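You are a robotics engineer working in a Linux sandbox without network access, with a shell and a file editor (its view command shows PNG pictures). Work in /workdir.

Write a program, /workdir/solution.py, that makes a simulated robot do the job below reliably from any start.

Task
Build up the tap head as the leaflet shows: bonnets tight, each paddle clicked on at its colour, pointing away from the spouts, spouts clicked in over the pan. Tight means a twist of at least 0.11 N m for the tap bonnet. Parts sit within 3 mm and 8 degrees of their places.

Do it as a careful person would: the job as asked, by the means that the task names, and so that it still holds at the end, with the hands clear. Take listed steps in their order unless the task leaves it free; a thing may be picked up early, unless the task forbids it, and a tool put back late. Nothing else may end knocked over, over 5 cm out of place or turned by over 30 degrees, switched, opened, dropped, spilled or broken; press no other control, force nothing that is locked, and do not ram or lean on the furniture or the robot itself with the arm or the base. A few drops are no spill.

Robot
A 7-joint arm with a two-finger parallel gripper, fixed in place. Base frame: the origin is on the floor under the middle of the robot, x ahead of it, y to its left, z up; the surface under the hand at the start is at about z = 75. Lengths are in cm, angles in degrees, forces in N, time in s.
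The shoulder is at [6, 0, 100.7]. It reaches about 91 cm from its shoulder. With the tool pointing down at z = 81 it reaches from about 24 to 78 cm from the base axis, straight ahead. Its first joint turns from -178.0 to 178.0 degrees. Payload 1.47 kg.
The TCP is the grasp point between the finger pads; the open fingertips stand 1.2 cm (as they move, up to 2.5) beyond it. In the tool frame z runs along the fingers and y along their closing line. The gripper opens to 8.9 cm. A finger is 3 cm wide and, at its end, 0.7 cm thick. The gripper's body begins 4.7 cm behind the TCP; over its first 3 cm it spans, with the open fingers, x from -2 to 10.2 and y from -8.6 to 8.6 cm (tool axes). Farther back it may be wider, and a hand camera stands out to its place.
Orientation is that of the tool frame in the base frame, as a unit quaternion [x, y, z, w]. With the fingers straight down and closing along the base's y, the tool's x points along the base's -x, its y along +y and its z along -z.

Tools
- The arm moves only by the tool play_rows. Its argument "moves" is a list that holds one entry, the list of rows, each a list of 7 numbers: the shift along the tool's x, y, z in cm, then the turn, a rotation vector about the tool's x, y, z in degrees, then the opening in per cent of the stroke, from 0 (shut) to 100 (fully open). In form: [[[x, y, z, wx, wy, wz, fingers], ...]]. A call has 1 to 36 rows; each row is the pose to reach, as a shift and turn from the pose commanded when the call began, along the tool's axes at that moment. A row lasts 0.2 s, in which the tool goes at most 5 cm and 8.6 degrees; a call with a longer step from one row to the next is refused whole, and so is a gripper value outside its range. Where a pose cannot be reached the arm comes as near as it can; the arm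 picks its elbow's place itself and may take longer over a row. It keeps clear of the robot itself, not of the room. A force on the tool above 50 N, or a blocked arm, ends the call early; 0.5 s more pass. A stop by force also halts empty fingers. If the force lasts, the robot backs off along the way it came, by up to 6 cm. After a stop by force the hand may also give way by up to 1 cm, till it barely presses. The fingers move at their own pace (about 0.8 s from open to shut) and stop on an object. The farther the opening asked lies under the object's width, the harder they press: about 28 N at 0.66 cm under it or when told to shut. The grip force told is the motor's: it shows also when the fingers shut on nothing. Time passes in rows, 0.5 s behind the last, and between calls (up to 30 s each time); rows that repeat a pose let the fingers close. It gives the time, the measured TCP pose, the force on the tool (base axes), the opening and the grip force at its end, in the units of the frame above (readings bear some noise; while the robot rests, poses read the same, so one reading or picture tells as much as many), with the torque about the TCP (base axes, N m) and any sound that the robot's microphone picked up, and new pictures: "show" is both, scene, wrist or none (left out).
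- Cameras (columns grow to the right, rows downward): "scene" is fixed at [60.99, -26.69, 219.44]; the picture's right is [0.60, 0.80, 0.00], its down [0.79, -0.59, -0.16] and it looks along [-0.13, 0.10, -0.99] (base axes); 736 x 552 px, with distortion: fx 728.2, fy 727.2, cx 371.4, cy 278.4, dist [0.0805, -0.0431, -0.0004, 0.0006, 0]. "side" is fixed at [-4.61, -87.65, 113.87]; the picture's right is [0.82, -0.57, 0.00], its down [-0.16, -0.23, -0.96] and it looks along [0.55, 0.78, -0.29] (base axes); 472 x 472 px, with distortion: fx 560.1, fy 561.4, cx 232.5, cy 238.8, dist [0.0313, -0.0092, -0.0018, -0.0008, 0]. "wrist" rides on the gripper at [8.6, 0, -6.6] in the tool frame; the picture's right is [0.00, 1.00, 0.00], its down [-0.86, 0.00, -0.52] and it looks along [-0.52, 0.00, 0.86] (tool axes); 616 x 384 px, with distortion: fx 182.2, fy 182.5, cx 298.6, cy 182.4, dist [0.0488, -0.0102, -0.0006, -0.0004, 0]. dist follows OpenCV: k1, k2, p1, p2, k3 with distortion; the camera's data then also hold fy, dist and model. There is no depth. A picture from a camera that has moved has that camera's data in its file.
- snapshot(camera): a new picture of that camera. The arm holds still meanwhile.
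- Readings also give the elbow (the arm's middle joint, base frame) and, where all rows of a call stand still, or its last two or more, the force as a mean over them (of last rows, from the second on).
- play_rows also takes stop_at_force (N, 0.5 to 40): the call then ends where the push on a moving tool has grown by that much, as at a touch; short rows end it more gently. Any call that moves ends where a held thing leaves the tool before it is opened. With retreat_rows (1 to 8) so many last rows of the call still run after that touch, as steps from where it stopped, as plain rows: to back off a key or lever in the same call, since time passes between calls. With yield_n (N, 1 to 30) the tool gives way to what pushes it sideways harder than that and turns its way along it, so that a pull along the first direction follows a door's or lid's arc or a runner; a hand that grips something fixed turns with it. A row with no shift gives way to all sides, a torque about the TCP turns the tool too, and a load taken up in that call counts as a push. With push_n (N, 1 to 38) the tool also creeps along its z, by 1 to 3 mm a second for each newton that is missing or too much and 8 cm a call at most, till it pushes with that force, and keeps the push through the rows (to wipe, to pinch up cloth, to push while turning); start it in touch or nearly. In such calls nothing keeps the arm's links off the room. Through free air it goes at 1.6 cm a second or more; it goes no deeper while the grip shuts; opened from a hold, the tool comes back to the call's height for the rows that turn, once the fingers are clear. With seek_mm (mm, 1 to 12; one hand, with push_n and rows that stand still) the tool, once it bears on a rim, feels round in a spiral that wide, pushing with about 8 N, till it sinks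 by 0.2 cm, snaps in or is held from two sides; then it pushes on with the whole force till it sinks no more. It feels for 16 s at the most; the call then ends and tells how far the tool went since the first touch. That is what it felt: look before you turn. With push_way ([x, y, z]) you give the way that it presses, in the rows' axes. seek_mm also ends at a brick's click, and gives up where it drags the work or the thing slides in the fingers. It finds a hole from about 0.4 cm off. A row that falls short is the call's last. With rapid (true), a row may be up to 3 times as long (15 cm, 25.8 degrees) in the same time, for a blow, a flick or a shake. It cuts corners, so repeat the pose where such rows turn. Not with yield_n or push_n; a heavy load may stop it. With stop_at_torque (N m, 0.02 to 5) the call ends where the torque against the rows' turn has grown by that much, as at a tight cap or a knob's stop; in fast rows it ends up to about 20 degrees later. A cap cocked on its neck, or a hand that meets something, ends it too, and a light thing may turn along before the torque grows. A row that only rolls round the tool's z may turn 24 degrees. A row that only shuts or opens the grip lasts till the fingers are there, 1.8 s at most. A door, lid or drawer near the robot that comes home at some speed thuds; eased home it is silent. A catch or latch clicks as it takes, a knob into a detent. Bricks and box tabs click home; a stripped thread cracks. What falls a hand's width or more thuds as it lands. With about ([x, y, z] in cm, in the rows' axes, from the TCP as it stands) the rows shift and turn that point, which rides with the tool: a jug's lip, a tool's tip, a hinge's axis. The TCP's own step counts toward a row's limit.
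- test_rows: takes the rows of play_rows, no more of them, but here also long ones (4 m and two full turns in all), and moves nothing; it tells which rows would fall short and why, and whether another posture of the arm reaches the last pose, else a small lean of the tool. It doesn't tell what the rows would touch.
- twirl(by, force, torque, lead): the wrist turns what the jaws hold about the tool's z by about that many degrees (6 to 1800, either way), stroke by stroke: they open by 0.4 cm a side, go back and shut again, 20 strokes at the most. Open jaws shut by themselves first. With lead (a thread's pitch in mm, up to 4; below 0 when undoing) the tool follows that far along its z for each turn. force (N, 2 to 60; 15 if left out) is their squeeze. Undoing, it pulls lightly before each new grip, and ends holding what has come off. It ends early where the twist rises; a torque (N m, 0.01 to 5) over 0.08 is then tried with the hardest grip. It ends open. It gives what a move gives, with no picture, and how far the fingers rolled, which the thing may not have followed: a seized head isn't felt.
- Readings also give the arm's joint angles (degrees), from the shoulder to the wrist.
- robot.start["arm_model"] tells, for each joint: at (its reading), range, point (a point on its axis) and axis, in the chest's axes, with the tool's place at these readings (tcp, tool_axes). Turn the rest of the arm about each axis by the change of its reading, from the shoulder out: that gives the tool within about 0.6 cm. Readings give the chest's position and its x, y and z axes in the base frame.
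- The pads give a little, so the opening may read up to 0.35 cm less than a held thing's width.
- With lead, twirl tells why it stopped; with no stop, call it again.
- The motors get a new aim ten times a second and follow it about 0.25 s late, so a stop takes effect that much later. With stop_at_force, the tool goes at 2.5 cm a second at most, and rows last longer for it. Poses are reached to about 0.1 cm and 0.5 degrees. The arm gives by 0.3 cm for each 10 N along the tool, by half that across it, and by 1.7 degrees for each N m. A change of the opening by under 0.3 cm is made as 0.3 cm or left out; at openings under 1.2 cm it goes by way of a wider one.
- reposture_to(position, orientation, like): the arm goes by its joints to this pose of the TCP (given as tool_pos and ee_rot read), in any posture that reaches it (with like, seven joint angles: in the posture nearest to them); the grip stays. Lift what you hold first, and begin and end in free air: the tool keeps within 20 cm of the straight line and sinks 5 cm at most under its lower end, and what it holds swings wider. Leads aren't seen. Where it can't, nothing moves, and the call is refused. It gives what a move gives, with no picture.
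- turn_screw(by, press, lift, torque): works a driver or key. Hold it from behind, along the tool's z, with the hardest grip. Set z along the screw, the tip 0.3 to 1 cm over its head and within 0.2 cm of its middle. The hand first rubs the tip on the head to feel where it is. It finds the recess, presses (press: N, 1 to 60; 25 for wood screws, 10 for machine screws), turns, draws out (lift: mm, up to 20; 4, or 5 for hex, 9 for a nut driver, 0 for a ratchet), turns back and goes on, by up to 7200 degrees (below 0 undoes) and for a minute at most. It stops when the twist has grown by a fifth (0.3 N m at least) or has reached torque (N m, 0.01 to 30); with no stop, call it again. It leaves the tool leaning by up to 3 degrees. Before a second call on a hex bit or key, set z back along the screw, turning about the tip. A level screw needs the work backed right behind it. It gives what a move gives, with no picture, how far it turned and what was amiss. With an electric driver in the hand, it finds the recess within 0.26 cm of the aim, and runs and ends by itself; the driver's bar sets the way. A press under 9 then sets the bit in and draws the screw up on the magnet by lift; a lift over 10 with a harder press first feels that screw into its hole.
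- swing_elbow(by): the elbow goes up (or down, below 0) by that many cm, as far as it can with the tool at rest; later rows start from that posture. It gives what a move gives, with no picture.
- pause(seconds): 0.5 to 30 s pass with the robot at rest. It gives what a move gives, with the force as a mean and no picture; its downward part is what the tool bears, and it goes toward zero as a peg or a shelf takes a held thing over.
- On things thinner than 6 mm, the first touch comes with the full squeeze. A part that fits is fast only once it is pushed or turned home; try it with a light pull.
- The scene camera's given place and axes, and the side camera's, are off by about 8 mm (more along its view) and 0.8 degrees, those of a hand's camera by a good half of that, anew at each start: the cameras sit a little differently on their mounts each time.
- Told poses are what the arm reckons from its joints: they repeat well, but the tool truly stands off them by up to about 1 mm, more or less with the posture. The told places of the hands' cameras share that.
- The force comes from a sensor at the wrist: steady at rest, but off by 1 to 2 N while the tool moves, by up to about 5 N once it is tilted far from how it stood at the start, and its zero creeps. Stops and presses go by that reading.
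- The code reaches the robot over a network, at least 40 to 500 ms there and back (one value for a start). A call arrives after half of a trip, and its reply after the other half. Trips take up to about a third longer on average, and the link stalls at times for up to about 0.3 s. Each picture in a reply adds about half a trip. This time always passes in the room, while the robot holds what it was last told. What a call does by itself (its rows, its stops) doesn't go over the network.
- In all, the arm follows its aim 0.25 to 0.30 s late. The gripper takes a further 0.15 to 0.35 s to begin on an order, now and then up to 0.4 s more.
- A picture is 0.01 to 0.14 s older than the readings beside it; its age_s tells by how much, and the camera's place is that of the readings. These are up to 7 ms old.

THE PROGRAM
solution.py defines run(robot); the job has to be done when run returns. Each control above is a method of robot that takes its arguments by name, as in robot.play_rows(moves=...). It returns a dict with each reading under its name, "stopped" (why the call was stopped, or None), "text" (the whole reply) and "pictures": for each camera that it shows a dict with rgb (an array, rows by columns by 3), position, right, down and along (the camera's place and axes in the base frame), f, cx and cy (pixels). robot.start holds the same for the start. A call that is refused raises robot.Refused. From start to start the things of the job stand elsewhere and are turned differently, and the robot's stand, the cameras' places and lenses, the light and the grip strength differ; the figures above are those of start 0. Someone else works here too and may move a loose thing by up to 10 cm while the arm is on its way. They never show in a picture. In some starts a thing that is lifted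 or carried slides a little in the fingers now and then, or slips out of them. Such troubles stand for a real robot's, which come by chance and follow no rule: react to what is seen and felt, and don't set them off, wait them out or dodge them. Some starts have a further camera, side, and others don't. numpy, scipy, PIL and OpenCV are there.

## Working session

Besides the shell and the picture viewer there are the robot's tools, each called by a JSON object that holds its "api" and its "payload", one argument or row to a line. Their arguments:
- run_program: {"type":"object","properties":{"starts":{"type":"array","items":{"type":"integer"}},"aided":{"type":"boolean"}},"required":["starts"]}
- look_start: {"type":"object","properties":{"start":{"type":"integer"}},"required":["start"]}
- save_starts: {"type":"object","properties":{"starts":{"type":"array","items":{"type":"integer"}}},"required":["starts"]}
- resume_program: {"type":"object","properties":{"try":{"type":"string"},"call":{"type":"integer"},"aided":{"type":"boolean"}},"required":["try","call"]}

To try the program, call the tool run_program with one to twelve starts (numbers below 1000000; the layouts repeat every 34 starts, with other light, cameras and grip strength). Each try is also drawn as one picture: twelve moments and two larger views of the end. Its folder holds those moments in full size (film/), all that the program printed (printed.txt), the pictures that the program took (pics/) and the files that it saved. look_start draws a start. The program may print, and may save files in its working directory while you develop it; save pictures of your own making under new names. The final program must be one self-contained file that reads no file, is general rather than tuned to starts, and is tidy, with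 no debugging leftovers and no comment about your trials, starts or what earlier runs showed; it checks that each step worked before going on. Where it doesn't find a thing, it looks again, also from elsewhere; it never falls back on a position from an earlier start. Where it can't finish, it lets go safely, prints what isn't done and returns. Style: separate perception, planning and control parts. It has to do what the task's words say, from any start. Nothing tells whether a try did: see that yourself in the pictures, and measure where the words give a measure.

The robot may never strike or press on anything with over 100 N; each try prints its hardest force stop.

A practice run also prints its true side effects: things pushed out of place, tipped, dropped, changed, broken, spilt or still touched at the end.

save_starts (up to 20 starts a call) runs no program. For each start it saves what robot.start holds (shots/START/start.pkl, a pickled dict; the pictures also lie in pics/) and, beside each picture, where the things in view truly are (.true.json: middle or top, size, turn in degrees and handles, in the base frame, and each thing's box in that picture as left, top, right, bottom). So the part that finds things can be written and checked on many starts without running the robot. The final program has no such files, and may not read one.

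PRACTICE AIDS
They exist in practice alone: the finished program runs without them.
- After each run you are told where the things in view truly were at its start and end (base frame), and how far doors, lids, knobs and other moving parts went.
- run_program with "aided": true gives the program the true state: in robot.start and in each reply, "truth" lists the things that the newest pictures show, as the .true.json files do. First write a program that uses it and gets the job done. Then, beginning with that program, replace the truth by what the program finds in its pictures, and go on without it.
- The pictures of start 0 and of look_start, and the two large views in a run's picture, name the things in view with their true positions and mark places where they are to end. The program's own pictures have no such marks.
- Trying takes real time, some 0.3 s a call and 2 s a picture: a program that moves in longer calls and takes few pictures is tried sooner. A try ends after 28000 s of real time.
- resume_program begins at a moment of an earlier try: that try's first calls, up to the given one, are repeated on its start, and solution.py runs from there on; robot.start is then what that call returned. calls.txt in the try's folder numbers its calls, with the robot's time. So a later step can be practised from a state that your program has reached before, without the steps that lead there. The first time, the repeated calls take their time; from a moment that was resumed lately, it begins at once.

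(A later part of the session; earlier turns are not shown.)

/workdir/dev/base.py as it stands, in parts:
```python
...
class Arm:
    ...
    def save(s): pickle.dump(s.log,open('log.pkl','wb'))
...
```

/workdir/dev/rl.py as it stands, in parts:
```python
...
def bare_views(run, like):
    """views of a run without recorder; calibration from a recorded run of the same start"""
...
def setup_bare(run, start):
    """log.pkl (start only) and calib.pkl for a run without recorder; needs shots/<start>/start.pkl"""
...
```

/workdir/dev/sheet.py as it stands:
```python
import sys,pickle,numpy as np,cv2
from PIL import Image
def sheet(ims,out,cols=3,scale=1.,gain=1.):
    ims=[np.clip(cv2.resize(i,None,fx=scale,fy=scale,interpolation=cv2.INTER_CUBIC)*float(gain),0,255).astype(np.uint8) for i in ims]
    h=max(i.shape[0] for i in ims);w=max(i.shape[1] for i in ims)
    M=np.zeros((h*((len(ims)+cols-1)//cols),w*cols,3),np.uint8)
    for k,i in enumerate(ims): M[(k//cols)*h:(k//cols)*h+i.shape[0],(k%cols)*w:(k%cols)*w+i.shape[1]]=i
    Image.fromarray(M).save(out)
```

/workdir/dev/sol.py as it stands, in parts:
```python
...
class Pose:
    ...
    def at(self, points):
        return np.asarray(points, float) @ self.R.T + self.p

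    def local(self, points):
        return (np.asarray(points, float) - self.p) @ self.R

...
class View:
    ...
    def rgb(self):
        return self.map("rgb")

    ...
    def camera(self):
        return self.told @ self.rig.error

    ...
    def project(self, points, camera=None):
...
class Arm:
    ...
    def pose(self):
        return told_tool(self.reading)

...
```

View /workdir/v/a.png

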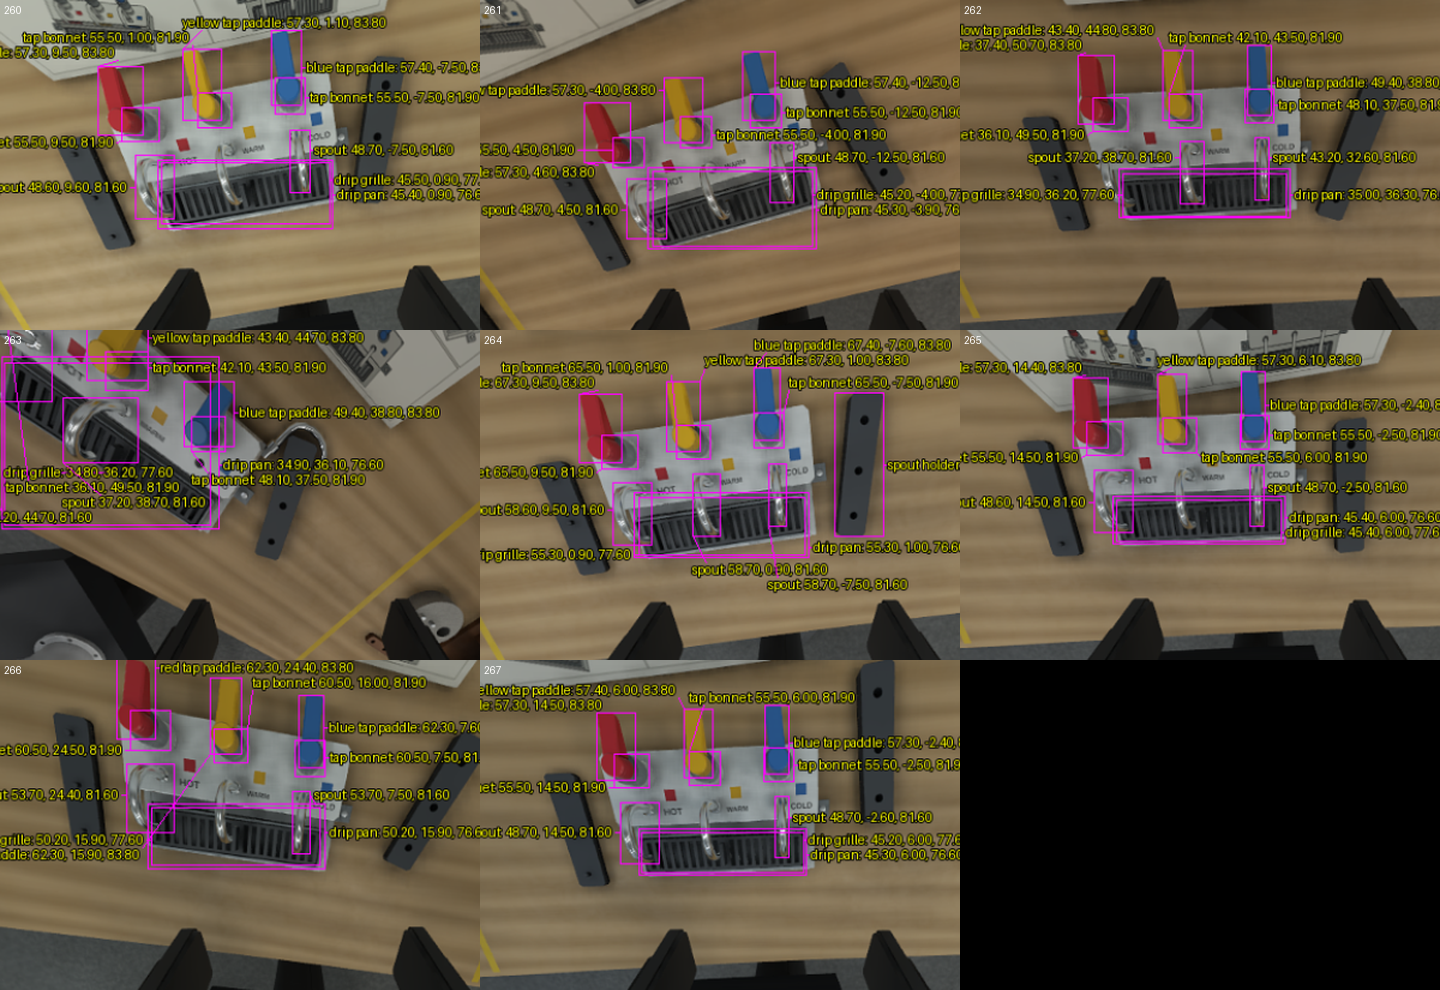

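View /workdir/runs/051_start263/film.png

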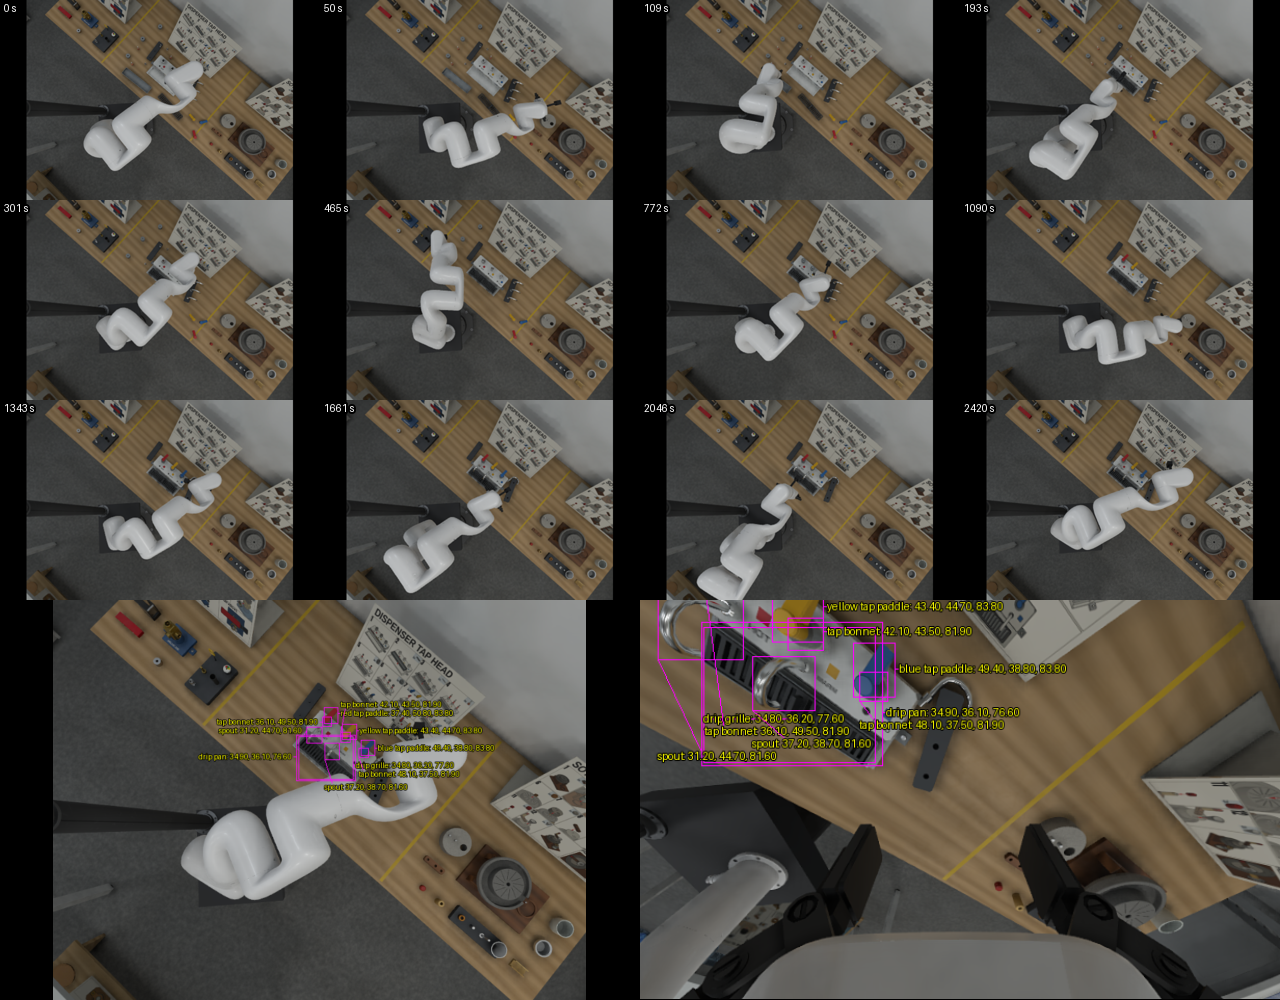

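```bash
cd /workdir; sed -n 120,398p src/55_plan.py
```

```text
                   at=(0, 0, 0.75))]],
    BONNET: [[Hold(3.14, 1.3, (0.4, 1.1), ALL_ROUND, LEANS, OFF_MIDDLE)],
             [Hold(3.14, 1.0, (0.6, 1.0), (90,), (0, -12), (-0.7,), at=(0, 0, 0.9), tip_to=62),
              Hold(3.14, 1.0, (0.6, 1.1), (90, 270), LEANS, OFF_MIDDLE, at=(0, 0, 0.9)),
              Hold(1.8, 0.7, (0.8, 2.0), (0, 180), LEANS, OFF_MIDDLE, at=(0, 0, 0.9))],
             [Hold(3.14, 1.0, (0.45, 1.0), ALL_ROUND, (-24,), (-0.3,), tip_to=64),
              Hold(3.14, 1.0, (0.4, 1.1), ALL_ROUND, LEANS, OFF_MIDDLE)]],
    PADDLE: [[Hold(2.16, 1.3, (0.3, 1.0), (180, 173, 187, 0, 7, -7), LEANS + (-24,), OFF_MIDDLE),
              Hold(1.6, 0.7, (0.2, 0.7), (0, 180), LEANS + (-24,), OFF_MIDDLE, at=(3.2, 0, 0)),
              Hold(5.83, 0.7, (0.15, 0.55), (90, 270), LEANS, OFF_MIDDLE, at=(1.83, 0, 0)),
              Hold(2.16, 0.7, (0.3, 1.0), (20, -20, 160, 200), LEANS, OFF_MIDDLE, gaps=(1.6,))],
             paddle_lying((90,), 1.9, 1.3), paddle_lying((270,), 1.9, 1.3), paddle_lying((90, 270), 2.16, 1.6)],
    SPOUT: [[Hold(1.0, 1.0, (4.5, 4.5), (180,), (0,), (1.0,), slack=(0, 8, -8, 16, -16))], spout_lying(1), spout_lying(-1)],
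}


@dataclass(frozen=True)
class Grasp:
    tool: Pose                                   # the tool in the part's frame, once it is held
    opening: float                               # on the way down to it
    cost: float
    rest: np.ndarray                             # how the part is turned when set down from this grasp
    hold: Hold
    slack: float
    fits: bool                                   # good enough to fit the part with

    def on(self, pose):
        """Where the tool goes to take a part at a pose."""
        return Pose(pose.p, about_z(self.slack) @ pose.R) @ self.tool

    def levelled(self, pose, flat):
        """For a part that leans: the tool meets it at the same point, but turned as if it lay flat."""
        tool = pose.inverse() @ (flat @ self.tool).shifted(pose.at(self.hold.at) - flat.at(self.hold.at))
        return replace(self, tool=tool, rest=self.rest @ self.tool.R @ tool.R.T, slack=0.0, fits=False)


def pinch(yaw, pitch, offset, tips, width):
    """The tool round the vertical through the origin, with the lowest corner of its pads at a height."""
    R = tool_axes(yaw, pitch)
    end = np.array([offset, 0.0, fingertip_reach(width)])
    lowest = np.array([-1.5 * np.sign(pitch), 0.0, end[2]])
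    return Pose(np.r_[-(R @ end)[:2], tips - (R @ lowest)[2]], R)


def pad_rise(pitch, offset):
    """How much higher than their lowest corner the pads meet a part."""
    return (1.5 + offset * np.sign(pitch)) * abs(np.sin(np.radians(pitch)))


@lru_cache(maxsize=None)
def all_grasps(kind, rest):
    """The grasps that the holds of a part allow in one of its rests."""
    lying, grasps = kind.rests[rest], []
    for rank, hold in enumerate(HOLDS[kind][rest]):
        best, highest = hold.edge
        for yaw, pitch, offset, slack in product(hold.yaws, hold.pitches, hold.offsets, hold.slack):
            rise = pad_rise(pitch, offset)
            skew = 0 if kind.round else abs(wrap(4 * yaw)) / 4
            cost = 4 * rank + abs(pitch - hold.pitches[0]) / 15 + abs(offset - hold.offsets[0]) + (abs(slack) + skew) / 15
            low = max(best - 0.4 * rise, min(best, 0.15))
            if low + rise > highest:
                continue
            for tips in (low, highest - rise) if highest - rise > low + 0.2 else (low,):
                tool = lying.inverse() @ pinch(yaw, pitch, offset, tips, hold.width).shifted(lying.at(hold.at) * [1, 1, 0])
                left = tool_axes(yaw, hold.tip_to or pitch) @ tool.R.T
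                grasps += [Grasp(tool, hold.width + gap, cost + 3 * (tips - low) + (1.6 - gap) / 2, left, hold, slack,
                                 fits=rest == rank == 0) for gap in hold.gaps]
    return grasps


def hooks(thing, grasp):
    """Whether a part that has been tipped over would catch on fingers that rose straight up."""
    return thing.kind in (SPOUT, GRILLE) and grasp.hold.tip_to is not None


def grasps_of(thing):
    """All grasps of a part as it lies. One that leans on something is not tipped before it has been laid flat."""
    grasps, flat = all_grasps(thing.kind, thing.rest), thing.settled(BENCH_Z).pose
    if flat.R[2] @ thing.pose.R[2] > np.cos(np.radians(8)):
        return grasps
    plain = [grasp for grasp in grasps if grasp.hold.tip_to is None]
    return [grasp.levelled(thing.pose, flat) for grasp in plain] + [replace(grasp, cost=grasp.cost + 3) for grasp in plain]


class Planner:
    """Plans for the bench as it is known, leaving out the part in question."""

    def __init__(self, kinematics, stock, without=None):
        self.kin, self.stock = kinematics, stock
        self.space = Space(stock, kinematics.shoulder, without)

    def strain(self, pose, opening, floor):
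        """What a tool pose costs for want of room; infinite where the hand would touch something."""
        fingers, body = hand_points(round(opening, 1))
        body_room = self.space.room(pose.at(body))
        finger_room = self.space.room(pose.at(fingers), floor, coarse=False)
        if body_room < 0.3 or finger_room < 0.04:
            return np.inf
        return 4 * max(0.9 - finger_room, 0) + 0.6 * (2.3 - body_room) ** 2 + (self.kin.polar(pose)[5] / 180 - 1) ** 2

    def reaches(self, *poses, roll=Kinematics.MOST_ROLL):
        """Whether the arm gets to some poses with its wrist clear of things."""
        for pose in poses:
            angles = self.kin.solve(pose)
            if angles is None or abs(angles[6]) > roll \
                    or self.space.room(self.kin.forward(angles)[1][4] + ring(6.0, -6.0)) < 0.5:
                return False
        return True

    def grasps(self, thing):
        """The grasps of a part that have room and are in reach, the best first."""
        options = grasps_of(thing)
        queue = [(grasp.cost, False, k) for k, grasp in enumerate(options)]
        heapq.heapify(queue)
        while queue:
            cost, weighed, k = heapq.heappop(queue)
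            pose = options[k].on(thing.pose)
            if weighed:
                if self.reaches(pose, hover_over(thing, pose)):
                    yield options[k]
            elif self.kin.may_reach(pose):
                width = options[k].hold.width
                tips = pose.at(face(1.5, width / 2, fingertip_reach(width)))[:, 2].min()
                floor = tips + 0.3 if thing.witnesses else min(thing.bottom, tips - 0.1)
                strain = self.strain(pose, options[k].opening, floor)
                if np.isfinite(strain) and self.space.room(pose.at(hand_points(round(width, 1))[0]), floor, coarse=False) < 0:
                    continue                     # the jaws would close on something else
                botches = self.stock.botches(options[k].hold, pose)
                if np.isfinite(strain) and botches < 2:
                    heapq.heappush(queue, (cost + strain + 2 * botches, True, k))

    def best_goal(self, grasp, goals, suits=lambda pose: True):
        """Of some (cost, pose) for a held part, the best that suits and that the hand can bring it down to, or None."""
        ranked = [(cost + self.strain(pose @ grasp.tool, grasp.hold.width + 0.8, np.inf), pose) for cost, pose in goals]
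        for cost, pose in sorted(ranked, key=lambda entry: entry[0]):
            if np.isfinite(cost) and self.reaches(pose @ grasp.tool, (pose @ grasp.tool).raised(6.0)) and suits(pose):
                return pose
        return None

    def to_place(self, thing, place):
        """(grasp, the part's pose at its place) for fitting it in one go, or None."""
        turns = range(0, 360, 15) if thing.kind.round else (0, 180) if thing.kind in (PAN, GRILLE) else (0,)
        goals = [(0.0, place @ Pose.flat(0, 0, 0, yaw)) for yaw in turns]
        for grasp in islice(self.grasps(thing), 30 if thing.upright else 0):
            goal = grasp.fits and self.best_goal(grasp, goals)
            if goal:
                return grasp, goal
        return None

    def to_free_spot(self, thing):
        """(grasp, the part's pose elsewhere) for setting it down where it is easier to take, or None."""
        plans = ((grasp, self.free_goal(thing, grasp)) for grasp in islice(self.grasps(thing), 8))
        return next((plan for plan in plans if plan[1]), None)

    def free_goal(self, thing, grasp):
        """A pose in which a held part can be set down, or None. One that is to lie must then be easy to stand up."""
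        def suits(pose):
            lying = Thing(thing.kind, pose).settled(BENCH_Z)
            if hooks(thing, grasp) and not self.reaches((pose @ grasp.tool @ UNHOOK).raised(4.0)):
                return False
            return lying.upright or any(other.hold.tip_to for other in islice(self.grasps(lying), 1))

        places = self.rack_holes() if thing.kind is SPOUT and grasp.rest[2, 2] > 0.5 else self.bench_spots(thing, grasp)
        return next(filter(None, (self.best_goal(grasp, goals, suits) for goals in islice(places, 40))), None)

    def bench_spots(self, thing, grasp):
        """For one free spot after another, the best first, the (cost, pose) in which a held part has room there.

        If there is no room elsewhere, a part may be tipped over where it lies.
        """
        points = skin(thing.kind.solids, 1.0) @ grasp.rest.T
        foot = -points[:, 2].min() * UP
        spots = [(np.linalg.norm(spot - thing.pose.p) / 25 + max(8 - free, 0), spot)
                 for spot, free in self.space.free_spots() if free > 3 and np.linalg.norm((spot - thing.pose.p)[:2]) > 3]
        for _, spot in sorted(spots, key=lambda entry: entry[0])[::3]:
            spins = {yaw: about_z(heading(spot - self.kin.shoulder) + yaw) for yaw in range(-180, 180, 20)}
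            goals = [(0 if thing.kind.round else abs(yaw) / 60, Pose(spot + foot, spin @ grasp.rest))
                     for yaw, spin in spins.items() if self.space.room(spot + foot + points @ spin.T, spot[2]) > 1.4]
            if goals:
                yield goals
        own = thing.spot(BENCH_Z)
        if grasp.hold.tip_to is not None and self.space.room(own.at(points + foot), BENCH_Z) > 0.8:
            yield [(0.0, own @ Pose(foot, grasp.rest))]

    def to_open_ground(self, thing):
        """(tool pose, shift) for sliding a boxed-in part, under the shut fingertips, to where it can be taken, or None."""
        points = skin(thing.solids, 0.3)
        top = points[np.argmax(points[:, 2] - 0.6 * np.linalg.norm((points - points.mean(0))[:, :2], axis=1))]
        tools = [Pose(top, turn(lean * about_z(yaw)[:, 0])) @ pinch(yaw, pitch, -1.3 * np.sign(pitch), 0.0, 0.0)
                 for pitch, lean in ((0, 0), (15, 0), (0, 15), (0, -15), (30, 0), (15, 15), (15, -15), (0, 28), (0, -28))
                 for yaw in range(0, 360, 20)]

        def room(shift):
            return self.space.room(points + shift, thing.bottom + 0.2, coarse=False)

        def passes(tool, shift):
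            way = [tool.shifted(share * shift) for share in (0.0, 0.5, 1.0)]
            return all(np.isfinite(self.strain(pose, 0.0, top[2] - 0.3)) for pose in way) \
                and self.reaches(tool, tool.raised(4.0), way[-1])

        tools = [tool for tool in tools if np.isfinite(self.strain(tool, 0.0, top[2] - 0.3))]
        shifts = [length * about_z(yaw)[:, 0] for length in (3.0, 5.0, 8.0) for yaw in range(0, 360, 20)]
        shifts = [shift for shift in shifts if min(room(share * shift) for share in (0.25, 0.5, 0.75)) >= min(room(0), 0.3)]
        for shift in sorted(shifts, key=lambda shift: np.linalg.norm(shift) / 8 - room(shift))[:12]:
            tool = next((tool for tool in tools if passes(tool, shift)), None)
            if tool and len(list(islice(self.grasps(replace(thing, pose=thing.pose.shifted(shift))), 4))) > 3:
                return tool, shift
        return None

    def rack_holes(self):
        """For each hole of the rack, the (cost, pose) in which a spout has room there and can be taken again."""
        arch = np.vstack(SPOUT_SOLIDS[3:])
        for rack, hole in product(self.stock.racks, RACK_HOLES):
            poses = [rack.pose @ Pose.flat(0, hole, RACK_FLOOR, yaw) for yaw in range(0, 360, 15)]
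            yield [(0.0, pose) for pose in poses
                   if self.space.room(pose.at(arch)) > 0.8 and any(self.grasps(Thing(SPOUT, pose)))]

    def lookout(self, points, height, axes, mount, shun=()):
        """A tool pose with the hand camera some height over some points, turned as near to some axes as can be.

        It keeps away from the camera places that are to be shunned, and from those with something in the way.
        """
        middle = points.mean(0)
        outward = unit((middle - self.kin.shoulder) * [1, 1, 0])
        turned = [axes] + [tool_axes(heading(outward) + 180 + yaw, pitch)
                           for pitch in (5, 20, 40) for yaw in (0, 25, -25, 50, -50, 90, -90, 130, -130)]
        places = []
        for (back, side), rise in product(((0, 0), (3, 0), (-3, 0), (0, 3), (0, -3), (6, 0), (-6, 0), (5, 5), (5, -5),
                                           (10, 0), (15, 0)), (0, 3, 7)):
            place = middle + (height + rise) * UP - back * outward + side * np.cross(UP, outward)
            hidden = self.space.room(np.linspace(middle, place, 25)[8:], coarse=False) < 0.6
            known = sum(np.linalg.norm(place - other) < 2.5 for other in shun)
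            places.append((np.hypot(back, side) / 2 + rise / 4 + 3 * hidden + 4 * known, place))
        options = [(cost + np.linalg.norm(turn_vector(R @ axes.T)) / 90, Pose(place - R @ mount.p, R))
                   for R in turned for cost, place in places]
        for _, pose in sorted(options, key=lambda entry: entry[0]):
            x, y, z = (pose @ mount).local(points).T
            if (np.abs(x) < 1.2 * z).all() and (y > -0.85 * z).all() and (y < 0.3 * z).all() \
                    and self.kin.may_reach(pose) and self.roomy(pose) and self.reaches(pose):
                return pose
        raise Trouble("no pose to look from")

    def clear(self, poses, openings, load=(), tight=()):
        """Whether the hand, at some openings and with the points of its load, keeps well off all things.

        Right over some tight poses less room will do.
        """
        hands = [hand_points(round(opening, 1)) for opening in openings]
        points = np.vstack([fingers[::3] for fingers, _ in hands] + [hands[-1][1], *load])
        for pose in poses:
            aside = min([np.abs(pose.at(points[::20]) - end.at(points[::20]))[:, :2].max() for end in tight], default=99)
            if self.space.room(pose.at(points), coarse=aside > 3) < min(1.45, 0.25 + 0.2 * aside):
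                return False
        return True

    def roomy(self, pose):
        """Whether the hand keeps well off all things at a pose, however wide its jaws are."""
        return self.clear([pose], [0.0, 4.0, FULL_OPENING])

    def route(self, start, goal, wrist, opening, load=()):
        """A path that goes up as far as needed, sweeps round the robot and comes straight down."""
        for tight, height, (inner, outer) in product(((), (start, goal)), (0, 10, 13, 17, 22, 28, 34),
                                                     ((0, 99), (34, 64), (40, 52))):
            ends = [pose.at_height(max(pose.p[2], BENCH_Z + height)) for pose in (start, goal)]
            vias = [self.kin.within(pose, inner, outer) for pose in ends]
            for first, last in ((ends[0], ends[1]), (start, ends[1]), (ends[0], goal), (start, goal)):
                sweep = self.kin.sweep([first, *vias, last], wrist)
                ahead = sweep[::-4] + [first] * (first is not start)
                if self.clear(sweep[::-1], [opening], load, tight) and self.reaches(*ahead, roll=np.inf):
                    return cornered(line(start, first), sweep, line(last, goal))
        raise Trouble("no free way for the arm")


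def hover_over(thing, grasp_pose):
    """The pose above a grasp from which the hand camera sees the part beyond the fingertips."""
    tips = grasp_pose.at([0, 0, 2.5])[2]
    return grasp_pose.raised(thing.top + 4.0 - tips)
```

```bash
cd /workdir; cat dev/rl.py | tail -70; cat dev/why.py; cat dev/resume.py; ls runs/051_start263/pics | tail -30 | tr '\n' ' '
```

```text
    for v in vs:
        for t in v.truth or []: T[(t['name'],tuple(t['centre']))]=t
    return list(T.values())
SURV=['014_start1','014_start10']+[f'015_start{k}' for k in (36,39,45,48,50,55,58,59,62,66,34)]
def true_thing(t):
    n=t['name']; c=np.array(t['centre']); z=t['foot_top_z'][0]; y=t['yaw']; d=lambda a: about_z(a)[:,0]
    if t['tilt']>45:
        k={'tap spring':SPRING}.get(n)
        if k is None: return None
        return Thing(k,k.laid(1,Pose.flat(c[0],c[1],c[2]-.7,y+180)))
    if 'pan' in n: return Thing(PAN,Pose.flat(c[0],c[1],z,y+90))
    if 'grille' in n: return Thing(GRILLE,Pose.flat(c[0],c[1],z,y+90))
    if 'plunger' in n: return Thing(PLUNGER,Pose.flat(c[0],c[1],z))
    if 'spring' in n: return Thing(SPRING,Pose.flat(c[0],c[1],z))
    if 'bonnet' in n: return Thing(BONNET,Pose.flat(c[0],c[1],z))
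    if 'paddle' in n: c=c-1.85*d(y+90); return Thing(PADDLE,Pose.flat(c[0],c[1],z,y+90),n.split()[0])
    if 'spout' in n:
        c=c-2.85*d(y-90); R=about_z(y+90)@turn([0,-3,0]); return Thing(SPOUT,Pose(np.r_[c[:2],z+.4]+0.1*d(y+90),R))
def overlay(v,things,half=40,scale=4,gain=1.3,centre=None):
    c=v.project(np.vstack(things[0].solids).mean(0) if centre is None else centre).round().astype(int)
    M=np.array([[scale,0,-(c[0]-half)*scale+(scale-1)/2],[0,scale,-(c[1]-half)*scale+(scale-1)/2]],float)
    im=np.clip(cv2.warpAffine(v.rgb,M,(2*half*scale,2*half*scale),flags=cv2.INTER_CUBIC)*gain,0,255).astype(np.uint8)
    for t,col in zip(things,[(0,255,0),(255,0,255),(0,255,255)]*9):
        P=np.vstack([outline(v,[t.pose.at(s) for s in g])[0] for g in t.kind.looks])
        for p in v.project(P)@M[:,:2].T+M[:,2]: cv2.circle(im,tuple(np.round(p).astype(int).tolist()),0 if scale<4 else 1,col,-1)
    return im
def near_views(vs,p,dmax=38,steep=.6):
    out=[v for v in vs if np.linalg.norm(v.camera.p-p)<dmax and unit(v.camera.p-p)[2]>steep and (v.sample(v.map('open'),p+ring(1.2,0.5,6))>.99).all()]
    return sorted(out,key=lambda v:np.linalg.norm(v.camera.p-p))
def stock_of(run):
    log,vs,rig,head=setup(run); sv=[v for v in vs if 'survey' in v.where or 'calibrate' in v.where][:18]
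    st=Stock(head,[Thing(TAP_HEAD,head.pose)]); st.update(sv); return st,Kinematics(log[0][2]),[t for t in map(true_thing,truths(sv)) if t],rig
KINDS={k.name:k for k in (PAN,GRILLE,PLUNGER,SPRING,BONNET,PADDLE,SPOUT,RACK,PEG_PLATE,TAP_HEAD)}
def untuple(t): return t and t[0] in KINDS and Thing(KINDS[t[0]],Pose(t[1],t[2]),t[3],t[4]) or None
def traced_state(run,n):
    """stock as it was after the look round that followed trace n"""
    log,vs,rig,head=setup(run); d=pickle.load(open(path(run)+f'/trace_{n:04d}.pkl','rb'))
    things=[t for t in map(untuple,d['things']) if t]
    fixed=[t for t in things if t.kind is TAP_HEAD or (t.support==0 and np.abs(head.pose.local(t.pose.p)[:2]).max()<12)]
    wit=[v for v in vs if v.i in d['snaps']]
    found=find_dropped(untuple(d['part']),wit,[c.astype(np.float32)/255 for c in d['changes']],things)
    st=Stock(head,fixed)
    if found: found.witnesses=wit; st.loose.append(found)
    sv=[v for v in vs if v.i>n and 'survey' in v.where][:10]
    if len(sv)==10: st.update(sv)
    return st,Kinematics(log[0][2]),found,wit,vs,d
def bare_views(run, like):
    """views of a run without recorder; calibration from a recorded run of the same start"""
    import json,os
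    from PIL import Image
    log,vs,rig,head=setup(like); out=[]
    for f in sorted(glob.glob(path(run)+'/pics/*_wrist.json'),key=lambda f:int(os.path.basename(f).split('_')[0])):
        p=json.load(open(f)); p['rgb']=np.asarray(Image.open(f[:-4]+'png').convert('RGB'))
        v=View(p,FULL_OPENING,rig); v.i=int(os.path.basename(f).split('_')[0]); out.append(v)
    return out,rig,head,Kinematics(log[0][2])
def setup_bare(run, start):
    """log.pkl (start only) and calib.pkl for a run without recorder; needs shots/<start>/start.pkl"""
    import json,os
    from PIL import Image
    s=pickle.load(open(f'/workdir/shots/{start}/start.pkl','rb')); rig=Rig(told_tool(s).inverse()@told_camera(s['pictures']['wrist'])); out=[]
    for f in sorted(glob.glob(path(run)+'/pics/*_wrist.json'),key=lambda f:int(os.path.basename(f).split('_')[0])):
        p=json.load(open(f)); p['rgb']=np.asarray(Image.open(f[:-4]+'png').convert('RGB'))
        v=View(p,FULL_OPENING,rig); v.i=int(os.path.basename(f).split('_')[0]); out.append(v)
    head=next(filter(None,(find_head(v,SH) for v in out[2:8])))
    aim=head.pose.at([-4.0,-1.4,DECK_Z]); cal=[v for v in out[2:14] if np.linalg.norm(v.told.local(aim)[:2])<2.5][:8]
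    head=find_head(cal[0],SH); m=calibrate(cal,head,rig); learn_colours(cal,head,rig); print('calib',len(cal),m)
    pickle.dump([[x.p,x.R] if isinstance(x,Pose) else x for x in (rig.error,rig.wood,rig.white,rig.mount,head.pose,head.colours)],open(path(run)+'/calib.pkl','wb'))
    pickle.dump([('start',{},s,'')],open(path(run)+'/log.pkl','wb'))
    for v in out: v.forget()
    return out,rig,head,Kinematics(s)
from rl import *
from collections import Counter
for a in sys.argv[1:]:
    run,n=a.split(':'); st,kin,f,wit,vs,d=traced_state(run,int(n))
    print(run,n,f.name,f.rest,st.head.pose.local(f.middle).round(1),'bottom',round(f.bottom,2),'up',f.pose.R[2].round(2),'r',np.linalg.norm((f.middle-kin.shoulder)[:2]).round())
    pl=Planner(kin,st,f); c=Counter()
    for g in grasps_of(f):
        pose=g.on(f.pose)
        if not kin.may_reach(pose): c['mayreach',g.hold.width]+=1; continue
        tips = pose.at(face(1.5, g.hold.width / 2, fingertip_reach(g.hold.width)))[:, 2].min()
        s=pl.strain(pose,g.opening,tips+.3)
        if not np.isfinite(s): c['strain',g.hold.width]+=1; continue
        if not pl.reaches(pose,hover_over(f,pose)): c['reach',g.hold.width]+=1; continue
        c['ok',g.hold.width]+=1
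    print('  ',dict(c))
    for g in islice(pl.grasps(f),3): print('  ',g.hold.width,round(g.cost,1), pl.free_goal(f,g) is not None, 'tips',round(g.rest[2,2],1))

# ---- dev: resume a recorded try with the job's state rebuilt ----
import pickle as _pk, glob as _gl
def resumed_job(robot, name, first):
    d = sorted(_gl.glob(f'/workdir/runs/*{name}'))[-1]
    start = dict(_pk.load(open(d + '/log.pkl', 'rb'))[0][2]); now = robot.start
    robot.start = start; job = Job(robot); robot.start = now
    arm, rig = job.arm, job.arm.rig
    rig.error, rig.wood, rig.white, rig.mount, hp, hc = [Pose(*x) if isinstance(x, list) else x for x in _pk.load(open(d + '/calib.pkl', 'rb'))]
    arm.mounts = [rig.mount] * 30; arm.reading = now; arm.aim = told_tool(now); arm.grip = now['opening'] - (1.0 if now['grip_force'] > 5 else 0)
    job.head = job.scout.head = Head(hp, hc); job.stock = Stock(job.head, [Thing(TAP_HEAD, hp)], unknown=np.zeros(Grid.SHAPE, np.float32)); job.hands = Handler(arm, job.stock)
    steps = job.steps()
    while steps and first not in steps[0][0]:
        what, step = steps.pop(0)
        if what.startswith('fitting'): job.stock.fixed.append(step.args[0])
        if what.startswith('tight'): step.args[0].pose = step.args[0].pose.raised(THREAD_END_Z - THREAD_START_Z)
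    return job, steps
def run(robot):
    name, first, *count = open('/workdir/dev/resume.txt').read().strip().split('|')
    job, steps = resumed_job(robot, name, first)
    if 'experiment' in globals(): return experiment(job, steps)
    job.hands.free_the_hand(); job.look_round()
    for step in steps[:int(count[0]) if count else 99]:
        if not job.persist(*step): break
    job.stand_clear(); print('resumed run ends')
963_wrist.json 963_wrist.png 965_wrist.json 965_wrist.png 968_wrist.json 968_wrist.png 970_wrist.json 970_wrist.png 972_wrist.json 972_wrist.png 974_wrist.json 974_wrist.png 976_wrist.json 976_wrist.png 978_wrist.json 978_wrist.png 980_wrist.json 980_wrist.png 982_wrist.json 982_wrist.png 984_wrist.json 984_wrist.png 986_wrist.json 986_wrist.png 988_wrist.json 988_wrist.png 990_wrist.json 990_wrist.png 993_wrist.json 993_wrist.png 
```

{"api": "save_starts", "payload": {
  "starts": [263,266,253]
}}

```text
shots/263: start.pkl, pics/000_scene.true.json, pics/000_wrist.true.json, pics/000_side.true.json
shots/266: start.pkl, pics/000_scene.true.json, pics/000_wrist.true.json, pics/000_side.true.json
shots/253: start.pkl, pics/000_scene.true.json, pics/000_wrist.true.json, pics/000_side.true.json
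```

```bash
cd /workdir; cat > /tmp/a.py <<'E'
from rl import *
from PIL import Image
vs,rig,head,kin=setup_bare('051_start263',263)
calls=open('/workdir/runs/051_start263/calls.txt').read().splitlines()
print(len(vs),[ (v.i,tuple(head.pose.local(v.camera.p).round().astype(int).tolist())) for v in vs if 440<v.i<640])
E
dev/py /tmp/a.py; sed -n 1,122p src/33_stray.py
```

```text
calib 8 0.14587076101742014
353 [(447, (0, -9, 22)), (449, (0, -9, 23)), (459, (-7, -24, 21)), (463, (-10, -15, 23)), (476, (-7, -24, 21)), (478, (3, -21, 28)), (480, (0, -9, 22)), (482, (-16, -42, 28)), (484, (-1, -45, 28)), (486, (-1, -29, 28)), (488, (-1, -8, 28)), (491, (-1, 13, 28)), (493, (-1, 34, 28)), (495, (-20, 34, 28)), (497, (-20, 13, 28)), (499, (-17, -8, 28)), (501, (-20, -29, 28)), (503, (-20, -45, 28)), (505, (-6, 9, 23)), (507, (4, -20, 21)), (510, (1, -11, 23)), (524, (4, -20, 21)), (526, (-1, -29, 28)), (528, (-1, -8, 28)), (530, (3, -21, 28)), (532, (4, -34, 28)), (534, (4, -13, 28)), (536, (4, 8, 28)), (538, (4, 29, 28)), (540, (4, 45, 28)), (542, (-13, 45, 28)), (544, (-13, 29, 28)), (546, (-13, 8, 28)), (548, (-13, -13, 28)), (550, (-13, -34, 28)), (552, (-6, 9, 24)), (554, (-1, -22, 21)), (557, (-5, -13, 23)), (568, (4, 8, 20)), (578, (-6, 8, 23)), (580, (-10, -22, 17)), (583, (-5, -16, 15)), (590, (-22, -24, 12)), (596, (-20, -16, 14)), (598, (-21, -16, 17)), (601, (-19, -15, 19)), (607, (5, -32, 8)), (617, (2, -19, 21)), (620, (11, -18, 23)), (630, (4, 0, 20)), (639, (-6, 0, 23))]

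# =============================================================================
# Perception: a part that has been dropped, by what it changes in pictures that are taken again
# =============================================================================

UNSURE = 0.25                                    # what a pixel counts for where a change would not show


def change_map(old, new, level, explained):
    """From 0 to 1, how much each pixel differs between two pictures from one place, but for some solids."""
    rows, columns = new.rgb.shape[:2]
    pixels = np.stack(np.meshgrid(np.linspace(0, columns - 1, columns // 4), np.linspace(0, rows - 1, rows // 4)), -1)
    moves = old.project(new.on_level(pixels, level)).reshape(pixels.shape) - pixels
    pixels = np.stack(np.meshgrid(np.arange(columns), np.arange(rows)), -1) + cv2.resize(moves, (columns, rows))
    before, after = (np.log(cv2.GaussianBlur(rgb, (0, 0), 0.8) + 0.15 * new.map("level"))
                     for rgb in (lookup(old.rgb, pixels), new.rgb))
    shade = cv2.medianBlur(np.clip(128 + 100 * (after - before), 0, 255).astype(np.uint8), 61)
    after = after - (shade.astype(np.float32) - 128) / 100
    near = np.ones((3, 3), np.uint8)
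    outside = np.maximum(after - cv2.dilate(before, near), cv2.erode(before, near) - after).max(-1)
    change = cv2.morphologyEx(ramp(outside, 0.05, 0.2), cv2.MORPH_CLOSE, disc(5))
    shown = (new.map("open") * lookup(old.map("open"), pixels) > 0.99) & (new.paint(explained, 2) == 0)
    return np.where(shown, change, UNSURE).astype(np.float32)


def likely_poses(kind, views, changes, around, spread, things):
    """(cover, pose), the best first, in which a part near some place would cover what has changed in all views."""
    def cover(points, blur):
        return np.mean([view.sample(cv2.GaussianBlur(change, (0, 0), blur), points, UNSURE)
                        for view, change in zip(views, changes)], 0)

    def scores(middles, turns, blur):
        points = middles[:, None] + np.einsum("nij,kj->nki", turns.as_matrix(), body)
        gaps = points[..., 2] - lookup(floors, (points - places[0, 0])[..., 1::-1] / 0.4, BENCH_Z)
        sunk, afloat = np.clip(-gaps - 0.2, 0, 1), np.clip(gaps.min(1) - 0.5, 0, 2)
        return (cover(points, blur) - sunk).mean(1) - 0.15 * sunk.max(1) - 0.05 * afloat

    rng = np.random.default_rng(0)
    body = skin(kind.solids, 0.4)
    middle = body.mean(0)
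    body = rng.choice(body - middle, 60)
    places = plane_grid(Pose.flat(*around), 2.5 * spread + 4, 2.5 * spread + 4, 0.4)
    places[..., 2] = floors = floor_height(places, things).astype(np.float32)
    cells = np.vstack([places.reshape(-1, 3) + height * UP for height in (0.5, 1.3, 2.1, 3.0, 4.0)])
    odds = cover(cells, 1.5) ** 8 * np.exp(-np.linalg.norm((cells - around)[:, :2], axis=1) / spread) + 1e-12
    tilts = Rotation.from_rotvec(rng.normal(0, 0.15 if kind in (PAN, GRILLE) else 2.0, (12000, 3)))
    turns = Rotation.from_rotvec(rng.uniform(0, 2 * np.pi, (len(tilts), 1)) * UP) * tilts
    if kind is GRILLE:                           # upside down it has the same outline as upright
        turns = turns * Rotation.from_matrix(rng.choice([rest.R for rest in kind.rests[:2]], len(turns), p=(0.75, 0.25)))
    middles = rng.choice(cells, len(turns), p=odds / odds.sum()) - turns.apply(rng.choice(body, len(turns)))
    best = np.argsort(-scores(middles, turns, 4.0))[:120]
    spin = 1 / np.linalg.norm(body, axis=1).max()
    for size in np.geomspace(1.0, 0.08, 14):
        best = np.repeat(best, 30)
        steps = rng.normal(0, size, (2, len(best), 3)) * (np.arange(len(best)) % 30 > 0)[:, None]
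        middles, turns = middles[best] + 0.5 * steps[0], Rotation.from_rotvec(spin * steps[1]) * turns[best]
        worth = scores(middles, turns, 1 + 3 * size)
        best = worth.reshape(-1, 30).argmax(1) + np.arange(0, len(worth), 30)
    return [(float(worth[k]), Pose(middles[k] - turns[k].apply(middle), turns[k].as_matrix()))
            for k in sorted(best, key=lambda k: -worth[k])]


def lodged(thing, things):
    """A part lowered and tilted till it rests on what is under it. What stands much higher is rather beside it."""
    own, pose = skin(thing.kind.solids, 0.9), thing.pose
    for most in (0.3, 0.2, 0.05):
        points = pose.at(own)
        middle = points.mean(0)
        rises = floor_height(points, things, {other.kind for other in things}, 0.2) - points[:, 2]
        rises = np.where(rises > 1.3, BENCH_Z - points[:, 2], rises)
        levers = np.c_[np.ones(len(own)), np.cross(points - middle, UP)[:, :2]]
        rise, *tilt = linprog([1, 0, 0], -levers, -rises, bounds=[(None, None)] + [(-most, most)] * 2).x
        spin = turn(np.degrees([*tilt, 0]))
        pose = Pose(middle + rise * UP + spin @ (pose.p - middle), spin @ pose.R)
    return pose


def fit_stray(thing, views, things, shift):
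    """A part that may lie in any way, fitted to some views. A pose in which it would rest gets the benefit of the doubt."""
    kind, others = thing.kind, [other for other in things if other is not thing]
    free, resting = replace(thing), replace(thing)
    free.pose, free.support = fit_outline(kind, thing.pose, views, in_space(thing, shift), 3)
    if kind in (PAN, GRILLE):
        free.pose, _ = fit_outline(kind, free.pose, views, [(3.0 * free.pose.R[:, 1], np.zeros(3))])
        free.pose, free.support = fit_outline(kind, free.pose, views, in_space(free, shift), 3)
    resting.pose = free.pose
    for size in (1.0, 0.3):
        resting.pose = lodged(resting, others)
        freedoms = on_bench(kind, resting.on_end, 0.5 * size, 8 * size)
        resting.pose, resting.support = fit_outline(kind, resting.pose, views, freedoms)
    free.support *= 0.9
    best = max(free, resting, key=lambda stray: stray.support)
    if kind.round:                               # its turn about its own axis does not show, and is kept as it was
        drift = best.pose.R.T @ thing.pose.R
        best.pose = best.pose @ Pose.flat(0, 0, 0, heading([drift[0, 0] + drift[1, 1], drift[1, 0] - drift[0, 1]]))
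    return replace(best, pose=best.unrolled)


def refit_stray(thing, views, things, shift):
    """Like fit_stray, but a paddle or a bonnet is also tried with each of its other sides up."""
    poses = [thing.pose] + (lies(thing.kind, thing.spot(thing.bottom)) if thing.kind in HOLLOWS else [])
    others = [other for other in things if other is not thing]
    return max((fit_stray(replace(thing, pose=pose), views, others, shift) for pose in poses),
               key=lambda stray: stray.support + hollow_clue(stray, views))


def find_dropped(part, views, changes, things):
    """A part that fell from where it was last known to be, as it most likely lies now."""
    def worth(thing):
        points = skin(thing.solids, 0.5)
        cover = np.mean([view.sample(change, points, UNSURE) for view, change in zip(views, changes)])
        return thing.support + 0.5 * cover + hollow_clue(thing, views)

    points = skin(part.solids, 1.0)
    guesses = [part.pose.raised((floor_height(points, things) - points[:, 2]).max())]
    marks = np.vstack(part.kind.solids)[::3] * ([0, 0, 1] if part.kind.round else 1)
    solid = [thing for thing in things if not (thing.kind is GRILLE and part.kind is PLUNGER)]      # a stem fits a slot
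    for cover, pose in likely_poses(part.kind, views, changes, part.middle, 14 if part.searches else 9, solid):
        if cover > 0.45 and all(np.abs(pose.at(marks) - other.at(marks)).max() > 0.7 for other in guesses):
            guesses.append(pose)
    best = max((fit_stray(replace(part, pose=pose, witnesses=views), views, things, 0.5) for pose in guesses[:12]), key=worth)
    return max(best, refit_stray(best, views, things, 0.5), key=worth) if part.kind in HOLLOWS else best
```

```bash
cd /workdir; grep -n "class Stock" -A230 src/30_bench.py | cut -d- -f2- | cut -c1-160
```

```text
281:class Stock:
    """What is known to be on the bench."""
    head: Head
    fixed: list                                  # the tap head and what has been fitted to it
    loose: list = field(default_factory=list)
    unknown: np.ndarray = None                   # heights of all else, on the Grid
    letdowns: list = field(default_factory=list)     # (kind, place) where a part was not found or not got hold of
    botched: list = field(default_factory=list)      # (hold, tool pose) of each grasp that failed
    missing: list = field(default_factory=list)      # dropped parts, each where it was last known to be
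    album: list = field(default_factory=list)        # (view, the things as they were then)

    @property
    def things(self):
        return self.fixed + self.loose

    @property
    def racks(self):
        return [thing for thing in self.loose if thing.kind is RACK]

    def beyond_tape(self, pose):
        return abs(self.head.pose.local(pose.p)[1]) - STATION_HALF_WIDTH

    def forget_near(self, part, reach):
        """Strikes the loose and the missing parts of its kind off that were thought to lie where a part is."""
        self.loose, self.missing = ([thing for thing in things if thing.kind is not part.kind
                                     or np.linalg.norm(thing.middle - part.middle) > reach]
                                    for things in (self.loose, self.missing))

    def remember(self, views):
        for view, _ in self.album:
            view.forget()
        things = [replace(thing) for thing in self.things]
        self.album += [(view, things) for view in views]

    def changes_since(self, things):
        """The solids of what is known to have come or gone since there were some things."""
        return [solid for some, others in ((things, self.things), (self.things, things)) for thing in some
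                if not any(other.kind.name == thing.kind.name and np.linalg.norm(other.pose.p - thing.pose.p) < 0.7
                           for other in others) for solid in thing.solids]

    def pictures_of(self, part, shun, roomy):
        """From the album before a part was taken, four pictures that would show it well now and can be taken again."""
        reach = 4 + part.kind.size + 6 * (part.searches % 4)
        spots = plane_grid(Pose.flat(*part.middle[:2], floor_height(part.middle, self.things) + 1), reach, reach, reach / 4)
        ranked = []
        for view, things in self.album[:part.taken_after]:
            telling = view.sample(view.map("open") * (1 - view.paint(self.changes_since(things), 2)), spots)
            distance = max(np.linalg.norm(view.camera.p - spots, axis=-1).mean(), 16)
            ranked.append(((telling * steepness(view, spots)).mean() ** 2 / distance / (1 + shun.count(view)), view, things))
            view.forget()
        chosen = []
        for _, view, things in sorted(ranked, key=lambda entry: -entry[0]):
            if all(np.linalg.norm(view.camera.p - other.camera.p) > 7 for other, _ in chosen) and roomy(view.tool):
                chosen.append((view, things))
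        return chosen[:4]

    def doubt(self, thing):
        """Notes a letdown. A part that a look round might not find again counts as missing."""
        self.letdowns.append((thing.kind, thing.middle))
        if thing.witnesses and thing in self.loose:
            self.loose.remove(thing)
            self.missing.append(thing)

    def doubts(self, thing):
        """How often a part of this kind was looked or reached for at this place in vain."""
        return sum(kind is thing.kind and np.linalg.norm(place - thing.middle) < 0.8 for kind, place in self.letdowns)

    def botches(self, hold, pose):
        """How often a hold has failed with the jaws much as they are at a pose."""
        return sum(other is hold and np.linalg.norm(tool.p - pose.p) < 2.5 and abs(tool.R[:, 1] @ pose.R[:, 1]) > 0.9
                   for other, tool in self.botched)

    def promise(self, thing):
        """How good a choice a thing is.

        A dropped part comes first, but a spout that lies on the bench waits till the rack has room to stand it up in.
        Things beyond the tape rather belong to others, and a rack tips least if its middle spout is the last to go.
        """
        waits = thing.kind is SPOUT and thing.top < BENCH_Z + 2
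        balances = thing.kind is SPOUT and any(np.linalg.norm(rack.pose.p - thing.pose.p) < 2 for rack in self.racks)
        return (thing.support + 0.8 * bool(thing.witnesses) - 1.2 * waits - 0.3 * (not thing.upright) - 0.25 * balances
                - 0.5 * self.doubts(thing) - 0.06 * max(self.beyond_tape(thing.pose) + 2, 0))

    def count_spouts(self, racked):
        """Keeps as many spouts on the list of missing parts as are unaccounted for; some stood in the rack till now."""
        seen = [thing for thing in self.things if thing.kind is SPOUT]
        racked.sort(key=lambda spout: -min([np.linalg.norm(spout.pose.p - other.pose.p) for other in seen], default=0))
        gone = [thing for thing in self.missing if thing.kind is SPOUT] + racked
        self.missing = [thing for thing in self.missing if thing.kind is not SPOUT] + gone[:max(len(VALVE_YS) - len(seen), 0)]

    def update(self, views):
        """Finds all things in and near the station anew."""
        ground = Ground(views, self.head)
        racked = [thing for thing in self.loose if thing.kind is SPOUT and not thing.witnesses]
        self.loose = [thing for thing in self.loose if thing.witnesses]
        ground.erase([solid for thing in self.things for solid in thing.solids])
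        for leaflet in find_leaflet(ground):
            self.loose.append(leaflet)
            ground.erase(leaflet.solids[::6])
        self.loose += find_long_things(ground, {PAN, GRILLE, RACK, PEG_PLATE} - {thing.kind for thing in self.fixed})
        for spout in [spout for rack in self.racks for spout in find_spouts(rack, views)]:
            self.forget_near(spout, 1.5)
            self.loose.append(replace(spout, taken_after=len(self.album) + len(views)))
        self.count_spouts(racked)

        def keep(thing, least, colour=""):
            if thing.support > least and self.beyond_tape(thing.pose) < 10:
                self.loose.append(replace(thing, colour=colour))
                ground.erase(thing.solids)

        for colour in COLOURS:
            for spot in ground.patches(colour, 2.0, 20.0):
                keep(find_hollow_part(PADDLE, spot, views, 0.8), 0.42, colour)
        for spot in ground.patches("orange", 0.4, 4.0):
            keep(find_plunger(spot, views), 0.32)
        for spot in ground.patches("grey", 4.0, 12.0):
            keep(find_hollow_part(BONNET, spot, views, 0.5), 0.4)
        for spring in find_springs(ground, self.things):
            keep(spring, 0.0)
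        self.unknown = ground.heights()
        self.remember(views)

    def check_springs(self, view, area, half_x, half_y):
        """Replaces the springs guessed on a patch by those that a close view shows there. Gives these."""
        others = [solid for thing in self.things if thing.kind in (PAN, GRILLE, BONNET, PADDLE, SPOUT) for solid in thing.solids]
        found = springs_in(view, area, half_x, half_y, partial(floor_height, things=self.things), others)
        for guess in [thing for thing in self.loose if thing.kind is SPRING]:
            if any(np.linalg.norm(guess.middle - spring.middle) < 1.25 for spring in found):
                self.loose.remove(guess)
            elif (np.abs(area.local(guess.middle)[:2]) < [half_x, half_y]).all():
                self.loose.remove(guess)
                self.doubt(guess)
        self.loose += found
        return found

    def refit(self, thing, views, shift):
        """Fits a loose part's pose to close views. Gives how well the last of them bears it out."""
        if thing.witnesses:
            fit = refit_stray if len(views) == 1 else fit_stray
            thing.pose = fit(thing, views + thing.witnesses, self.things, 0.3).pose
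            return max(support_of(thing, view) for view in views)
        elif thing.kind is SPRING:
            if len(views) == 1:
                middle = thing.middle
                found = self.check_springs(views[0], Pose.flat(*middle[:2], middle[2] - 0.7), shift, shift)
                if not found:
                    return 0.0
                nearest = min(found, key=lambda spring: np.linalg.norm(spring.middle - middle))
                thing.pose, thing.support = nearest.pose, nearest.support
                self.loose[self.loose.index(nearest)] = thing
                return thing.support
        elif thing.kind is GRILLE and thing.bottom > BENCH_Z + 0.5:
            seen = match_shading(thing, views[0], 0.2)
            thing.pose = seen.pose
            return seen.support
        elif thing.kind is SPOUT:
            rack = min(self.racks, key=lambda t: np.linalg.norm(t.pose.p - thing.pose.p))
            hole = rack.pose.inverse() @ thing.pose
            rack.pose, _ = fit_outline(RACK, rack.pose, views, on_bench(RACK, True, shift, 3.0))
            thing.pose, _ = fit_outline(SPOUT, rack.pose @ hole, views, [(np.zeros(3), 8 * UP)])
        else:                                    # a wide search alone may catch on an edge within the outline
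            spin = 3.0 if thing.kind in (PAN, GRILLE) else 10.0
            fits = [fit_outline(thing.kind, thing.pose, views, on_bench(thing.kind, thing.on_end, reach, spin))
                    for reach in sorted({shift, 0.3})]
            thing.pose, _ = max(fits, key=lambda fit: fit[1])
        thing.support = support_of(thing, views[-1])
        return thing.support
```

```bash
cd /workdir; cat > /tmp/a.py <<'E'
from rl import *
from PIL import Image
vs,rig,head,kin=bare_views('051_start263','051_start263')
print([ (v.i,tuple(head.pose.local(v.camera.p).round().astype(int).tolist())) for v in vs if 640<v.i<720])
near=[v for v in vs if v.i>640 and np.linalg.norm(head.pose.local(v.camera.p)-[4,-18,15])<7]
print([v.i for v in near])
ims=[]
for v in near[:3]+near[-3:]:
    c=v.project(head.pose.at([4,-18,0.5])).round().astype(int)
    ims.append(np.asarray(Image.fromarray(v.rgb.astype(np.uint8)).crop((c[0]-80,c[1]-70,c[0]+80,c[1]+70)).resize((480,420),Image.BICUBIC)))
Image.fromarray(np.clip(np.vstack([np.hstack(ims[:3]),np.hstack(ims[3:])])*1.4,0,255).astype(np.uint8)).save('v/a.png')
E
dev/py /tmp/a.py
```

```text
Traceback (most recent call last):
  File "/tmp/a.py", line 3, in <module>
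    vs,rig,head,kin=bare_views('051_start263','051_start263')
                    ~~~~~~~~~~^^^^^^^^^^^^^^^^^^^^^^^^^^^^^^^
  File "/workdir/dev/rl.py", line 91, in bare_views
    log,vs,rig,head=setup(like); out=[]
                    ~~~~~^^^^^^
  File "/workdir/dev/rl.py", line 24, in setup
    log=load(run); vs,rig=views(log)
                          ~~~~~^^^^^
  File "/workdir/dev/rl.py", line 20, in views
    v=View(pic(r),op,rig); v.i=i; v.where=w; v.truth=r.get('truth'); out.append(v)
           ~~~^^^
  File "/workdir/dev/rl.py", line 12, in pic
    p=dict(r['pictures'][c]); p['rgb']=cv2.imdecode(p['rgb'],1); return p
                                       ~~~~~~~~~~~~^^^^^^^^^^^^
cv2.error: OpenCV(4.12.0) /io/opencv/modules/imgcodecs/src/loadsave.cpp:1268: error: (-215:Assertion failed) buf.checkVector(1, CV_8U) > 0 in function 'imdecode_'
```

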